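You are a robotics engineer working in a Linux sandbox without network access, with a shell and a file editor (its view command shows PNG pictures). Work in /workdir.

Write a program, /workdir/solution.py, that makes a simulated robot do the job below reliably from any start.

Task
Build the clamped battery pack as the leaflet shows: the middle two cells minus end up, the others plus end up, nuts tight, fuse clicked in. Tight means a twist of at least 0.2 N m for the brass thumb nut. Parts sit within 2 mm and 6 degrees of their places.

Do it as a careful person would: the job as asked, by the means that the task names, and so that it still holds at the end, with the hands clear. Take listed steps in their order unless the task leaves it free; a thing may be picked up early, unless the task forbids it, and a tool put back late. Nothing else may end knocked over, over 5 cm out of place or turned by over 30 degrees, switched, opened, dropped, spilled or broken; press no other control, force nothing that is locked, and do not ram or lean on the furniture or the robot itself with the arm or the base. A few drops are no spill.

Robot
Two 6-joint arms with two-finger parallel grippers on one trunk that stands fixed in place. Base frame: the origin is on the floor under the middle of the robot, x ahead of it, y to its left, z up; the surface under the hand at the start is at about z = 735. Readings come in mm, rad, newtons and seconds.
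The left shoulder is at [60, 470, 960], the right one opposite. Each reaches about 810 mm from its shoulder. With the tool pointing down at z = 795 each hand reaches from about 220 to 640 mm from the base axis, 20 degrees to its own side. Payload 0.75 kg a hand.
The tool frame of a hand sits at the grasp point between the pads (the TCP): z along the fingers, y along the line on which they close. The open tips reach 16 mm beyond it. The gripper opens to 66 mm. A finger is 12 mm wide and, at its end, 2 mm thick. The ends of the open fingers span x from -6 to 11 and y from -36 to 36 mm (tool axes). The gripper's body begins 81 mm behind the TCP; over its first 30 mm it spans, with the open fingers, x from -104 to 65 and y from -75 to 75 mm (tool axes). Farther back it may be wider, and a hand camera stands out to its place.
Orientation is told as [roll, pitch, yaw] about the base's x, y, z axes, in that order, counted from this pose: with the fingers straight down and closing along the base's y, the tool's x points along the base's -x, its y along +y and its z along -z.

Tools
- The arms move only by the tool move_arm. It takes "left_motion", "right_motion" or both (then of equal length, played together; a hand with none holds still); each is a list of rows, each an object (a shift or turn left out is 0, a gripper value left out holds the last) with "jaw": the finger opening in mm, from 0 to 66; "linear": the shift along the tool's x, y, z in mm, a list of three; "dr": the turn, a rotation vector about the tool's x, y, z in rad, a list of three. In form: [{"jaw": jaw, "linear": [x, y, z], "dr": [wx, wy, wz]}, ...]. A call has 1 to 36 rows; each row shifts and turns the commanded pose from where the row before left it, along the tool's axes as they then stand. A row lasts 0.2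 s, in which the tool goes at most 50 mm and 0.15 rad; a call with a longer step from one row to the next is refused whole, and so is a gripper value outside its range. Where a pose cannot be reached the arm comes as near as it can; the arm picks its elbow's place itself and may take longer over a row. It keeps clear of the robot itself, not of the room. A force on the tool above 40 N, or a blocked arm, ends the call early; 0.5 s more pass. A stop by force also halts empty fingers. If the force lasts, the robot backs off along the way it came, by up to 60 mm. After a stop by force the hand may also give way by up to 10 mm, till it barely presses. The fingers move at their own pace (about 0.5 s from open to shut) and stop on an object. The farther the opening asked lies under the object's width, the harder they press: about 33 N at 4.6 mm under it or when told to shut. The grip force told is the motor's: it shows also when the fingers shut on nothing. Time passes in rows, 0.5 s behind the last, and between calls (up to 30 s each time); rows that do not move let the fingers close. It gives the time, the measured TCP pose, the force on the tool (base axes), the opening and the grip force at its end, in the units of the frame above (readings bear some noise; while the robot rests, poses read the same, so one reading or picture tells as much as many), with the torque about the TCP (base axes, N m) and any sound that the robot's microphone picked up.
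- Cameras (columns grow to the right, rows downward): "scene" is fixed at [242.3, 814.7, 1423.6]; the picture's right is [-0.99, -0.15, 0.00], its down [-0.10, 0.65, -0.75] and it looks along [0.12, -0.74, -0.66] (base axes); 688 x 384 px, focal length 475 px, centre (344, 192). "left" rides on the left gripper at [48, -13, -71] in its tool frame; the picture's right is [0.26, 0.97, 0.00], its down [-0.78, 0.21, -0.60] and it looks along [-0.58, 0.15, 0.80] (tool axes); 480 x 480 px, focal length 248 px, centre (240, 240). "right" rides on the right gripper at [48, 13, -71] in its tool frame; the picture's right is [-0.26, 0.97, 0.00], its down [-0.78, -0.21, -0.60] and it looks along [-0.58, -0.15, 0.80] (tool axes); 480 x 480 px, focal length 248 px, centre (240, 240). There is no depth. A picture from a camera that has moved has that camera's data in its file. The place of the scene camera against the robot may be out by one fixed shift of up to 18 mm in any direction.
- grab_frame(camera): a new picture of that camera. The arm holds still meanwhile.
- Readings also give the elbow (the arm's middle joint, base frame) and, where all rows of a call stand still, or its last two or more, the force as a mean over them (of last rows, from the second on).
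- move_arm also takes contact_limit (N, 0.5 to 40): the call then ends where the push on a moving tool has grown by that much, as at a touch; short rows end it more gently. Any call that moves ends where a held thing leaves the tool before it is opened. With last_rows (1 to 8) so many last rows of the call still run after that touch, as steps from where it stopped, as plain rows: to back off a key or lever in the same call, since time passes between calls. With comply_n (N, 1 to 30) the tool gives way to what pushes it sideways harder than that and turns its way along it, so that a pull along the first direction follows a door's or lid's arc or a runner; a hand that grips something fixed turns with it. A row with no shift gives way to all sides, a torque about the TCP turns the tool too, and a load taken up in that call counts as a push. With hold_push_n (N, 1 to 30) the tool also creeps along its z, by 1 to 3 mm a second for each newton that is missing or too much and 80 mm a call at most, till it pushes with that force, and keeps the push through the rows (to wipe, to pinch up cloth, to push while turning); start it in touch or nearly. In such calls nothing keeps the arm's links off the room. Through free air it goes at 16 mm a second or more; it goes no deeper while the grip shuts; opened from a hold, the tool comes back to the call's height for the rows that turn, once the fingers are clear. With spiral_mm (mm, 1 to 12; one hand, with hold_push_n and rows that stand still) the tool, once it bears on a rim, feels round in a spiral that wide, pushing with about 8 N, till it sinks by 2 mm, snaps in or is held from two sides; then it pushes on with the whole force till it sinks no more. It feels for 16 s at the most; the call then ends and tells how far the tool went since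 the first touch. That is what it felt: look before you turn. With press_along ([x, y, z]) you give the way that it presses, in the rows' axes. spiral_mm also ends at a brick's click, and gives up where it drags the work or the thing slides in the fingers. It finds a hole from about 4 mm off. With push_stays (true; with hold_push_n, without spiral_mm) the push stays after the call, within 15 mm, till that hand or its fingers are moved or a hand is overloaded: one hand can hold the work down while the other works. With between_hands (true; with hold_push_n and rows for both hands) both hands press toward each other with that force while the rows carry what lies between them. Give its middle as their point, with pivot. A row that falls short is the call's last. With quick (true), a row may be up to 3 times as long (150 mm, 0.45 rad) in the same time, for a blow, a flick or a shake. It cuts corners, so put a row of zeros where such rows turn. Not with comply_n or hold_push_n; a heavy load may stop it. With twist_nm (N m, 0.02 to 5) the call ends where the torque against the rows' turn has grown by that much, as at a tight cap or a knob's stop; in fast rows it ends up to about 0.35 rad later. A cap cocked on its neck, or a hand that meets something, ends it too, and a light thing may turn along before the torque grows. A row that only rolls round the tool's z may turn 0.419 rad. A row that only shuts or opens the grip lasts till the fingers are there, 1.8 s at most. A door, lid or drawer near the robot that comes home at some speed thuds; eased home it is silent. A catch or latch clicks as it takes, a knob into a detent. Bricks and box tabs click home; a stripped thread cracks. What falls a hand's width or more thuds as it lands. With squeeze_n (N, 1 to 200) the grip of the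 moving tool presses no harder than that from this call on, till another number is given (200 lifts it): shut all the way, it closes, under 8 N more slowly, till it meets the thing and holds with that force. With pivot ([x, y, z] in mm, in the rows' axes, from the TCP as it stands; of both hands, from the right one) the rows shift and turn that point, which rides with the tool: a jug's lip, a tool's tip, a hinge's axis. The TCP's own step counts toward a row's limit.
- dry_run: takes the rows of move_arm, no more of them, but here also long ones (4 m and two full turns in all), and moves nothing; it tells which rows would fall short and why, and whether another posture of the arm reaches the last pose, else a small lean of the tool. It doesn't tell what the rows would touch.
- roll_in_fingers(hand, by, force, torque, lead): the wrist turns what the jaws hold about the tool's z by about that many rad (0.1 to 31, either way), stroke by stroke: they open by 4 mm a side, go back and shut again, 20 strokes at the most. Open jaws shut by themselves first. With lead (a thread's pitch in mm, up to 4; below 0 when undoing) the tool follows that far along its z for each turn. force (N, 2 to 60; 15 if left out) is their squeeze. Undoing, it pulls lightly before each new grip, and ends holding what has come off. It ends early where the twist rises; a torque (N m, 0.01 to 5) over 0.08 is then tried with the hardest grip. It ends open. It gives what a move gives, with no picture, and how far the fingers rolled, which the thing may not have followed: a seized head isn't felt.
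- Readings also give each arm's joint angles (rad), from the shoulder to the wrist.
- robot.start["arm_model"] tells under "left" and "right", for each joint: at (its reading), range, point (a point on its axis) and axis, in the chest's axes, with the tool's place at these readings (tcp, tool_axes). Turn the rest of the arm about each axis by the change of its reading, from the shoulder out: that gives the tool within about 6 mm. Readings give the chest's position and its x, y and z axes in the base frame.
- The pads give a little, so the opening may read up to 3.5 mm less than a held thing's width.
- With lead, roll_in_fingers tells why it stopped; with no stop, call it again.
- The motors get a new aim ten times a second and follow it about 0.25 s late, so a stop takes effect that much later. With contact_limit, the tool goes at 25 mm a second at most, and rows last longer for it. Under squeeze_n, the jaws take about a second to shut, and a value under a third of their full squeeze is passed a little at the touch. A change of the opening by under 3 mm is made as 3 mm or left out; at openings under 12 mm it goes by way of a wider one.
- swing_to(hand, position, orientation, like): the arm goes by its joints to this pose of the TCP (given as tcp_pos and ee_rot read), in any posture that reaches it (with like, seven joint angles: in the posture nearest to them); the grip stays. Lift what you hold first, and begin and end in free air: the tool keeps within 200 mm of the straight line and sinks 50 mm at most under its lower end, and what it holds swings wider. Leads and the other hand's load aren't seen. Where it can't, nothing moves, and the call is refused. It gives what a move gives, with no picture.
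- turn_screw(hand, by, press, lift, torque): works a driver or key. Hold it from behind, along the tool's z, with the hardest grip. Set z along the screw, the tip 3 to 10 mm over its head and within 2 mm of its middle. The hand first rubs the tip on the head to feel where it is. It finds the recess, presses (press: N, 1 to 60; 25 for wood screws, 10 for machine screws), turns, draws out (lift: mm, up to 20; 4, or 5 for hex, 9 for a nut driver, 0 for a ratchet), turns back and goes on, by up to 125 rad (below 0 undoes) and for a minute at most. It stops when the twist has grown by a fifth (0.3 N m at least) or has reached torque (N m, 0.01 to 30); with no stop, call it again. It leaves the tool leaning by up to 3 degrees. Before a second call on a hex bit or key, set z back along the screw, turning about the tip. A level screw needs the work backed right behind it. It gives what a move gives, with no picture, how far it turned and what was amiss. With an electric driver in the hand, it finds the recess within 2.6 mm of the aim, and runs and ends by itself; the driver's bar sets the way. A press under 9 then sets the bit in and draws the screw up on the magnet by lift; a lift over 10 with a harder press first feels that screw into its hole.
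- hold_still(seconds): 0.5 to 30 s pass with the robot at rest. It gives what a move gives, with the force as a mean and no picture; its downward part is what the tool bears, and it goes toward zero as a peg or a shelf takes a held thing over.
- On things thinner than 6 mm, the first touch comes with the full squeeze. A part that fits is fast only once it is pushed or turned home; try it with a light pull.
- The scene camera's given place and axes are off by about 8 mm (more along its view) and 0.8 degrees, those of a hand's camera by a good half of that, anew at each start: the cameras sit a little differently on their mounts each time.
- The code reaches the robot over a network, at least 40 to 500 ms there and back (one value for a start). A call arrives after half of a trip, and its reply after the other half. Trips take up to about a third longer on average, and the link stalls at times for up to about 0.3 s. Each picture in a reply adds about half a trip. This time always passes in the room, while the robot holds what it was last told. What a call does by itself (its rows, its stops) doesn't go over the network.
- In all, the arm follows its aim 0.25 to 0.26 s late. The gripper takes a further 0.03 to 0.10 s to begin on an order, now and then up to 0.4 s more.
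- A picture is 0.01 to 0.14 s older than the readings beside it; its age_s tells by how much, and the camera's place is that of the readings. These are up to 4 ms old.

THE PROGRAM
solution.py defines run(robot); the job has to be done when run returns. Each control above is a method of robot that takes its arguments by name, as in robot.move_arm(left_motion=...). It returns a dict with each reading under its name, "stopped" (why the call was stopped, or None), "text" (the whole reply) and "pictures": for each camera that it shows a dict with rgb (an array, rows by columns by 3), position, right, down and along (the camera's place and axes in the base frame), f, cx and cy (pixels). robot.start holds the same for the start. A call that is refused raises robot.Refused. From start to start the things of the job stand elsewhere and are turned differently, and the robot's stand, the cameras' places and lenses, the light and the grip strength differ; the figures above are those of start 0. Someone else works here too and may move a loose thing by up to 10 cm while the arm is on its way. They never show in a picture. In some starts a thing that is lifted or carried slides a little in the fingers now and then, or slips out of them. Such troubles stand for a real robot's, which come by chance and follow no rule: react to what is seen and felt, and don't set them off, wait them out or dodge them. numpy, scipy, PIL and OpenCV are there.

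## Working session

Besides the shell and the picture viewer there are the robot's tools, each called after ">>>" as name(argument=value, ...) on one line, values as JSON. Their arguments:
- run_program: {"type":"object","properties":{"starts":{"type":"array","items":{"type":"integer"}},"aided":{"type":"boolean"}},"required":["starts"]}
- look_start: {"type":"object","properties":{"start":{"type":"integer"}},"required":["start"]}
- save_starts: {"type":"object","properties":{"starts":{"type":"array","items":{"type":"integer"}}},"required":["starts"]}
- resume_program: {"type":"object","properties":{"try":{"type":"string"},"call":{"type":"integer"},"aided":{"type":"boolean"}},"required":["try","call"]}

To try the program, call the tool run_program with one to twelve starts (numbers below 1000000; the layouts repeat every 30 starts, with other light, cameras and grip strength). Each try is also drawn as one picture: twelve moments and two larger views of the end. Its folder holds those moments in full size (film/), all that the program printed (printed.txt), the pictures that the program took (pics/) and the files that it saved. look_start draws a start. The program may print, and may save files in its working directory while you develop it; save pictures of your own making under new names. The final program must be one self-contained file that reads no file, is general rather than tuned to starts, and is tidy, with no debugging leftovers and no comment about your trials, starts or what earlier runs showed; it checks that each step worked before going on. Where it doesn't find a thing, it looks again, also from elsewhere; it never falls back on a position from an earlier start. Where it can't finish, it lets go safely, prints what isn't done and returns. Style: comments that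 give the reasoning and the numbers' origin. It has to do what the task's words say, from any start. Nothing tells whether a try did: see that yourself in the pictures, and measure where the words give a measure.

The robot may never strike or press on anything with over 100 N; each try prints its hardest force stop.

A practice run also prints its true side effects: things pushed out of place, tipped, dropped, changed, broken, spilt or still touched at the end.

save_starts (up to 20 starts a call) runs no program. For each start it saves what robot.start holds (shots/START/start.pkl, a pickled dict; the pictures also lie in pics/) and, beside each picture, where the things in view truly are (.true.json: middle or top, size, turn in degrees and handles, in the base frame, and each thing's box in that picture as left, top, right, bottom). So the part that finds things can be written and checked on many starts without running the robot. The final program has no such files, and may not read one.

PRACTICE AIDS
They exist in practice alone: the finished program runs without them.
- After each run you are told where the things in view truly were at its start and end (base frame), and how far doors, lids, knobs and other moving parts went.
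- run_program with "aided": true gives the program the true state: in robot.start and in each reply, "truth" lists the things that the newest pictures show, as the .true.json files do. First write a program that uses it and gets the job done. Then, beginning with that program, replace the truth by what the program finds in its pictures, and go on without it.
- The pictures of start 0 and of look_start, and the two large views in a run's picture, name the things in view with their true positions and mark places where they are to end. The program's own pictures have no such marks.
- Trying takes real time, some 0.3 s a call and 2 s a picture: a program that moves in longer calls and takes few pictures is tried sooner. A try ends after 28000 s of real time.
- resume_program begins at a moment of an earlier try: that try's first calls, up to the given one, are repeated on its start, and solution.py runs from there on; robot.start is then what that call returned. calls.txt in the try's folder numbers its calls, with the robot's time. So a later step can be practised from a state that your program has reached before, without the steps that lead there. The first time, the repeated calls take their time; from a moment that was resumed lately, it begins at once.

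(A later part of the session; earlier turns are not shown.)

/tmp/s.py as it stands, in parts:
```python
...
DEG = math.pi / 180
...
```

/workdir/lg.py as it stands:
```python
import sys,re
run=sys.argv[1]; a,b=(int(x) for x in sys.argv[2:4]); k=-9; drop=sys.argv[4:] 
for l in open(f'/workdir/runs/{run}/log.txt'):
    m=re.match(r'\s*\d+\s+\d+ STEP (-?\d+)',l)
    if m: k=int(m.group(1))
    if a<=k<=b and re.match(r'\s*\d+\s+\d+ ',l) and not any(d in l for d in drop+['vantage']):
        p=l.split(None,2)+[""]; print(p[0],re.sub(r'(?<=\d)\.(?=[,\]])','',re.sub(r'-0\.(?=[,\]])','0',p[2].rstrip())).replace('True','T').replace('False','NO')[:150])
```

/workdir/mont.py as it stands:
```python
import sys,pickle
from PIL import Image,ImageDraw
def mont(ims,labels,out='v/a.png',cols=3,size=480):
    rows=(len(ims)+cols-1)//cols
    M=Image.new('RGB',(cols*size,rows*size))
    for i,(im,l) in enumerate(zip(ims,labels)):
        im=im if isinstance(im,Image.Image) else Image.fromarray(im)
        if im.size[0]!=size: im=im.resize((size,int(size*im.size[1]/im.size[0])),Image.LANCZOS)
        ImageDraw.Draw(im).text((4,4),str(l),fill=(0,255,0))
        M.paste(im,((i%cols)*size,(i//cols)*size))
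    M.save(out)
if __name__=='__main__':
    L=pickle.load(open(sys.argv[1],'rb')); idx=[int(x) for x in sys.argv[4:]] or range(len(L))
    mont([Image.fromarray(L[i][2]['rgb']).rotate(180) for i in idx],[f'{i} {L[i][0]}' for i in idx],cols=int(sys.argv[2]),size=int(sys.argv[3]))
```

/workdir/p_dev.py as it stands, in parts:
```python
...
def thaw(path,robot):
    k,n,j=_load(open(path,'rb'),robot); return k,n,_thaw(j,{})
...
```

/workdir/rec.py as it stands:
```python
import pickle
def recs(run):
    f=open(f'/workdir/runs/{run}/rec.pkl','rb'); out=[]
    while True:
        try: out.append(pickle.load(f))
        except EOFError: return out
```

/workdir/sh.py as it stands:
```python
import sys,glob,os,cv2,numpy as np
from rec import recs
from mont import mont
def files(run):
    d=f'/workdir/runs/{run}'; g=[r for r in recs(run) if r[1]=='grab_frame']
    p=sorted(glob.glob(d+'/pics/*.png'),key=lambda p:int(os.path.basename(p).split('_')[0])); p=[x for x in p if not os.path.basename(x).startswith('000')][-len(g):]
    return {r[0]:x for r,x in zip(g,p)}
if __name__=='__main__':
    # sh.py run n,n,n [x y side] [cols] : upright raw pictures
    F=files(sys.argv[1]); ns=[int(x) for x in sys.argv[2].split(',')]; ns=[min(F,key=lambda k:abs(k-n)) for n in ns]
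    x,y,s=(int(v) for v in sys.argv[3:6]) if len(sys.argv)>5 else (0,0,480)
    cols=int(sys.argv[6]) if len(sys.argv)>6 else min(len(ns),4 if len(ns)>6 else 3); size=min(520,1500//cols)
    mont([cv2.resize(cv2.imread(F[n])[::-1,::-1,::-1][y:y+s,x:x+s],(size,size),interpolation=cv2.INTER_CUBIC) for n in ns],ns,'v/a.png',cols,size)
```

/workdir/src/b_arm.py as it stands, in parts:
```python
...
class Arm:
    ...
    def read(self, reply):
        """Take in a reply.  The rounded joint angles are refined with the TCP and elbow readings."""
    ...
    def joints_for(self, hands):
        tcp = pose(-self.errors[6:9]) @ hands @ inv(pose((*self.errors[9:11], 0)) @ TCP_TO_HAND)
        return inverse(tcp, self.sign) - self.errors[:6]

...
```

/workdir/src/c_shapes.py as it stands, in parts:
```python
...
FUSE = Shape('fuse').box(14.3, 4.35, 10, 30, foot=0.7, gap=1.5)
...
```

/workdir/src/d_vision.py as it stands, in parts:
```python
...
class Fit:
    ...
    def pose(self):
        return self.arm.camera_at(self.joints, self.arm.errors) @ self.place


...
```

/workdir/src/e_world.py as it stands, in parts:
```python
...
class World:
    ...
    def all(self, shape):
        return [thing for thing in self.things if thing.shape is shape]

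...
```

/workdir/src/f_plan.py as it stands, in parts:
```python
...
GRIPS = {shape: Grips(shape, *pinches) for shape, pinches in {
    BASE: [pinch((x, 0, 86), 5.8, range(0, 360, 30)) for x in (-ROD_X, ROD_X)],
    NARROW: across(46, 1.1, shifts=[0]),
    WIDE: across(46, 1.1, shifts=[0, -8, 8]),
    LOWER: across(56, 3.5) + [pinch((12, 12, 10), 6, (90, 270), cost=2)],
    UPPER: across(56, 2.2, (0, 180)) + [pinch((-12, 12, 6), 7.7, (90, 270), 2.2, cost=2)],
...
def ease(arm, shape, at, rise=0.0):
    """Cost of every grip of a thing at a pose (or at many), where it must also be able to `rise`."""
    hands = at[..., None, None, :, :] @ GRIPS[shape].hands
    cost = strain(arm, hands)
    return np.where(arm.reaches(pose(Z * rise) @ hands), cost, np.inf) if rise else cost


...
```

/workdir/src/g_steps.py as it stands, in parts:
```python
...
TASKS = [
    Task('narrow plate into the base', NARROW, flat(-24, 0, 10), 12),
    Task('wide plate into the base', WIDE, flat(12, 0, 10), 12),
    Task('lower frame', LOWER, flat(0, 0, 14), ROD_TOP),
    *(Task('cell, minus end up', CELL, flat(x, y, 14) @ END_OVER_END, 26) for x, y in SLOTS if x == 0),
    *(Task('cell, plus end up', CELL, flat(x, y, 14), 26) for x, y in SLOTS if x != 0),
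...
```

```bash
cd /workdir && head -26 runs/025_start6/printed.txt | cut -c1-170; python3 an.py 025; python3 lg.py 025_start6 17 17 | head -12
```

```text
533    nut nut:0.96/1.00 [0.3,0.5,6.2] yaw 19.9 [(827.0, 20.0, 0), (838.0, 139.0, 0), (839.0, -132.0, 0)]
539 turned 4.42 F [-2.8,8.1,17.] T [11.,0.,-1.] jaw 22.70 roll -2.22 
541    nut nut:0.78/0.93 [1.1,0.5,5.9] yaw 20.9 [(828.0, 21.0, 2), (838.0, 140.0, 0), (838.0, -21.0, 0)]
548 turned 4.40 F [-1.5,3.5,15.8] T [15.,17.,5.] jaw 23.40 roll -2.21 
550    nut nut:0.89/0.92 [1.2,0.6,5.4] yaw 21.3 [(828.0, 21.0, 1), (838.0, 140.0, 0), (838.0, 88.0, 0)]
557 turned 4.41 F [-1.4,2.1,17.3] T [30.,18.,2.] jaw 22.70 roll -2.21 
559    nut nut:0.84/0.93 [1.2,0.7,4.8] yaw 21.9 [(828.0, 22.0, 2), (838.0, 141.0, 0), (837.0, -170.0, 0)]
567 turned 4.41 F [-2.,3.8,19.6] T [28.,20.,5.] jaw 22.70 roll -2.21 
569    nut nut:0.79/0.94 [1.1,0.5,4.4] yaw 22.4 [(828.0, 22.0, 2), (838.0, 142.0, 0), (836.0, -52.0, 0)]
576 turned 4.41 F [-2.2,3.1,18.2] T [33.,14.,2.] jaw 23.40 roll -2.21 
578    nut nut:0.75/0.99 [1.,-0.2,3.9] yaw 22.9 [(828.0, 23.0, 2), (838.0, 142.0, 0), (835.0, 57.0, 0)]
585 turned 4.41 F [-1.7,1.2,19.1] T [29.,18.,5.] jaw 22.70 roll -2.21 
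587    nut nut:0.71/0.99 [0.7,-0.4,3.1] yaw 22.9 [(829.0, 23.0, 3), (838.0, 143.0, 0), (835.0, 159.0, 0)]
594 turned 4.39 F [-4.3,5.2,14.1] T [-19.,-6.,11.] jaw 22.90 roll -2.20 
596    nut nut:0.71/0.97 [0.7,-0.6,2.8] yaw 23.8 [(829.0, 24.0, 3), (838.0, 143.0, 0), (834.0, -82.0, 0)]
606 turned 4.40 F [-3.9,3.8,16.5] T [0.,4.,15.] jaw 22.90 roll -2.21 
608    nut nut:0.68/0.92 [0.4,-1.9,2.2] yaw 23.8 [(829.0, 24.0, 4), (838.0, 143.0, 0), (833.0, 37.0, 0)]
617 turned 4.41 F [-4.,4.,15.1] T [-21.,0.,5.] jaw 23.40 roll -2.20 
619    nut nut:0.76/0.99 [1.2,-0.4,2.1] yaw 23.8 [(829.0, 24.0, 4), (838.0, 143.0, 0), (833.0, 145.0, 0)]
626 turned 4.41 F [-1.5,-0.3,21.4] T [32.,21.,13.] jaw 22.90 roll -2.20 
628    nut nut:0.84/0.94 [0.9,-1.3,1.5] yaw 23.8 [(829.0, 24.0, 4), (838.0, 143.0, 0), (832.0, -111.0, 0)]
635 turned 4.24 F [-3.3,4.6,-1.8] T [-23.,-22.,-6.] jaw 22.70 roll -2.04 
637    nut nut:0.83/0.99 [0.7,-1.9,0.5] yaw 23.8 [(832.0, 24.0, 8), (843.0, 133.0, 8), (831.0, 17.0, 0)]
644 turned 0.37 F [-2.7,3.9,-1.8] T [-27.,-16.,-7.] jaw 22.90 roll 1.83 
646    nut nut:0.90/0.99 [0.3,-2.2,-0.8] yaw 23.8 [(832.0, 25.0, 8), (842.0, 131.0, 8), (831.0, 5.0, 0)]
654 turned 0.33 F [-3.8,4.8,-0.9] T [-31.,-28.,-10.] jaw 22.90 roll 1.87 
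== /025_start6
15:465 relay; 16:502 relay; 16:635 !! move_arm stopped in row 34 (left hand): the torque grew by the amount; 16:644 !! move_arm stopped in row 11 (left hand): the torque grew by the amount; 16:654 !! move_arm stopped in row 10 (left hand): the torque grew by the amount; 16:660 pack T term:0.71/0.87 rods:None [-0.8,-2.7,3.6,0,-0.8,1.4]; 16:712 !! move_arm stopped in row 13 (left hand): the force on the tool passed ; 17:760 held NO fuse:0.18/0.68 [-0,-0,0,0,0,0]; 17:761 relay; 17:762 !! move_arm stopped in row 32 (right hand): the held thing left the tool; 17:762 RECOVER fuse the right arm stopped in row 32 (right hand): the held thing lef; 17:762 FORGET fuse [555.9,26.2,826.8]; 17:769 SEARCH fuse; 17:773 FAIL 17 Trouble('no hand can take the fuse')
  sinkNO {}
752 STEP 17 fuse
752 pick fuse [628.4,-80.5,756] right cost 25.99 w 28.60 lean 47 to [555.1,58.1,739.5]
758 land T 2 [-0.6,1.3,-1] F [-9.8,-8.1,4.6]
759 grip 0.00 29.00
760 held NO fuse:0.18/0.68 [0,0,0,0,0,0]
761 picked T fuse:0.18/0.68 [0.2,1.2,-0.5]
761 set_down [555.1,58.1,739.5] -45
762 !! move_arm stopped in row 32 (right hand): the held thing left the tool; the commanded pose is now the measured one t: 1786.4
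762 RECOVER fuse the right arm stopped in row 32 (right hand): the held thing left the tool; the commanded
762 FORGET fuse [555.9,26.2,826.8]
769 FINDPACK [-3.4,-16.4,-2.1,-0.8,3,-13]
769 SEARCH fuse
```

```bash
cd /workdir && python3 sh.py 025_start6 533,541,569,608,637,760 100 150 300 3
```

```text
(no output)
```

View /workdir/v/a.png

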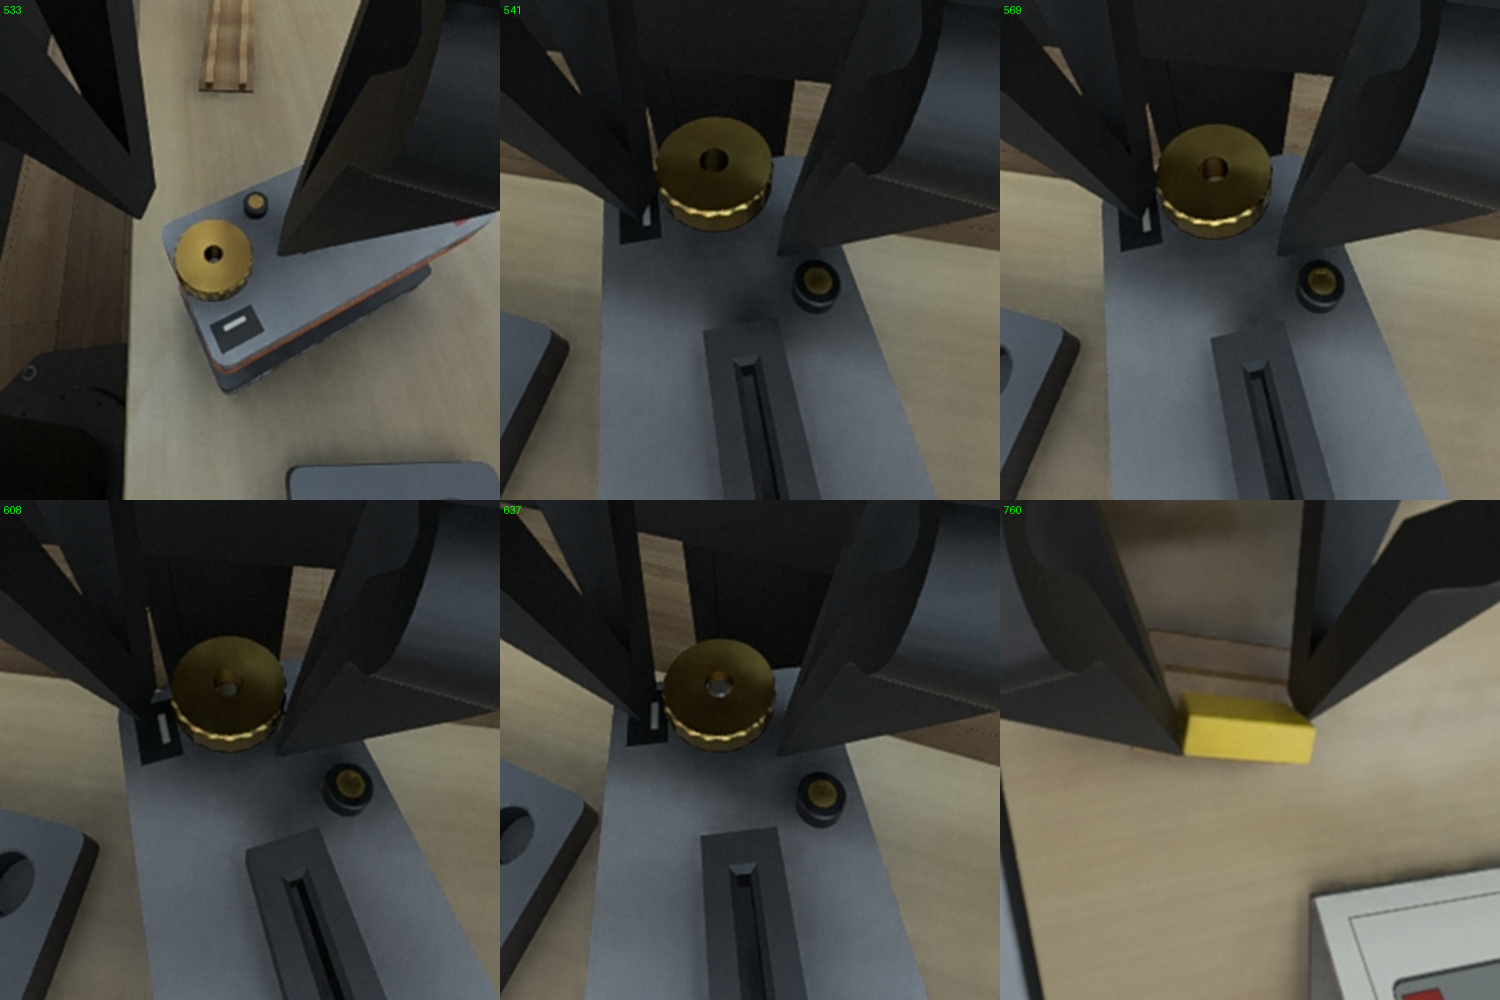

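```bash
cd /workdir && export OMP_NUM_THREADS=1 OPENBLAS_NUM_THREADS=1; cat > ck.py <<'E'
"""load a checkpoint into the CURRENT source"""
from lib import *
exec(open('/workdir/p_dev.py').read().split('class Rec:')[0]); 
class Rec: pass
def job_at(run,k): return thaw(f'/workdir/runs/{run}/ck{k}.pkl',None)[2]
E
python3 - <<'E'
from rec import recs
print([(r[0],r[3]['left_tcp_pos'][2]) for r in recs('025_start6') if r[0] in(80,81,82,83,90,91,92,99,100,101) or r[0] in (538,539,540,547,548,549,556,557,558)])
from ck import *
j=job_at('025_start6',17); f=j.world.all(FUSE)[0]; arm=j.arms[1]; G=GRIPS[FUSE]; seat=j.pack@TASKS[17].seat
p,q=ease(arm,FUSE,f.pose),ease(arm,FUSE,seat,40)
for r in range(len(p)):
    if G.leans[r]>.4: print(G.widths[r],round(G.leans[r]/DEG),p[r].round(1),q[r].round(1),arm.joints_for(f.pose@G.hands[r]).round(2).tolist())
E
```

```text
[(538, 852.3), (539, 847.0), (540, 841.8), (547, 851.5), (548, 849.1), (549, 841.6), (556, 850.8), (557, 847.9), (558, 841.5)]
8.7 26 [inf inf] [inf 1.4] [[0.69, 1.38, 0.2, -0.32, 1.93, -0.65], [0.5, 1.39, 0.2, 0.32, 1.27, 2.3]]
8.7 34 [inf inf] [inf 2.2] [[0.71, 1.4, 0.2, -0.4, 2.02, -0.66], [0.47, 1.35, 0.33, 0.47, 1.12, 2.18]]
8.7 41 [inf inf] [inf 3.1] [[0.73, 1.42, 0.2, -0.48, 2.1, -0.68], [0.45, 1.23, 0.62, 0.66, 0.93, 1.97]]
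8.7 47 [inf inf] [inf  4.] [[0.74, 1.44, 0.2, -0.55, 2.17, -0.7], [0.43, 1.2, 0.74, 0.85, 0.86, 1.79]]
28.6 26 [inf inf] [inf 1.1] [[0.72, 1.39, 0.2, -0.41, 1.31, -2.08], [0.51, 1.38, 0.2, 0.29, 1.9, 0.84]]
28.6 34 [inf inf] [inf 1.8] [[0.76, 1.41, 0.2, -0.55, 1.23, -2.0], [0.49, 1.4, 0.2, 0.38, 1.99, 0.85]]
28.6 41 [inf inf] [inf 2.6] [[0.79, 1.35, 0.38, -0.71, 1.1, -1.85], [0.47, 1.42, 0.2, 0.47, 2.06, 0.87]]
28.6 47 [inf inf] [inf 3.3] [[0.81, 1.29, 0.56, -0.88, 1.01, -1.68], [0.46, 1.44, 0.2, 0.54, 2.12, 0.89]]
28.6 54 [inf inf] [inf 4.4] [[0.83, 1.28, 0.65, -1.07, 0.97, -1.5], [0.45, 1.47, 0.2, 0.64, 2.19, 0.92]]
28.6 70 [inf inf] [inf inf] [[0.88, 1.35, 0.7, -1.47, 1.02, -1.17], [0.43, 1.53, 0.2, 0.87, 2.33, 1.02]]
28.6 90 [inf inf] [inf inf] [[0.89, 1.62, 0.4, -1.8, 1.18, -1.04], [0.42, 1.61, 0.2, 1.24, 2.47, 1.24]]
```

```bash
cd /workdir && wc src/*.py && ls
```

```text
   81   310  2447 src/a_geom.py
  217  1377 10900 src/b_arm.py
  259  1983 14147 src/c_shapes.py
  339  2599 20131 src/d_vision.py
  205  1266 10489 src/e_world.py
  240  1857 13490 src/f_plan.py
  473  2872 23733 src/g_steps.py
 1814 12264 95337 total
an.py
build.py
cal010.pkl
ck.py
col.pkl
dev.json
dev0.py
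ed.py
fits006.pkl
fits007.pkl
fits009.pkl
fr.py
head.py
kin0.py
lay.py
lg.py
lib.py
m1.py
m10.py
m11.py
m12.py
m13.py
m14.py
m15.py
m16.py
m17.py
m18.py
m19.py
m2.py
m20.py
m21.py
m22.py
m23.py
m24.py
m25.py
m26.py
m27.py
m28.py
m29.py
m3.py
m30.py
m31.py
m32.py
m4.py
m5.py
m6.py
m7.py
m8.py
m9.py
mont.py
mounts010.pkl
p_dev.py
p_exp.py
p_exp_nut1.py
p_pulse.py
p_round.py
p_survey.py
pics
plot.py
rec.py
rp.py
runs
sc.py
sh.py
shots
solution.py
src
start0
t1.py
t2.py
t3.py
t4.py
t5.py
t6.py
t7.py
t8.py
tri.py
v
vis0.py
```

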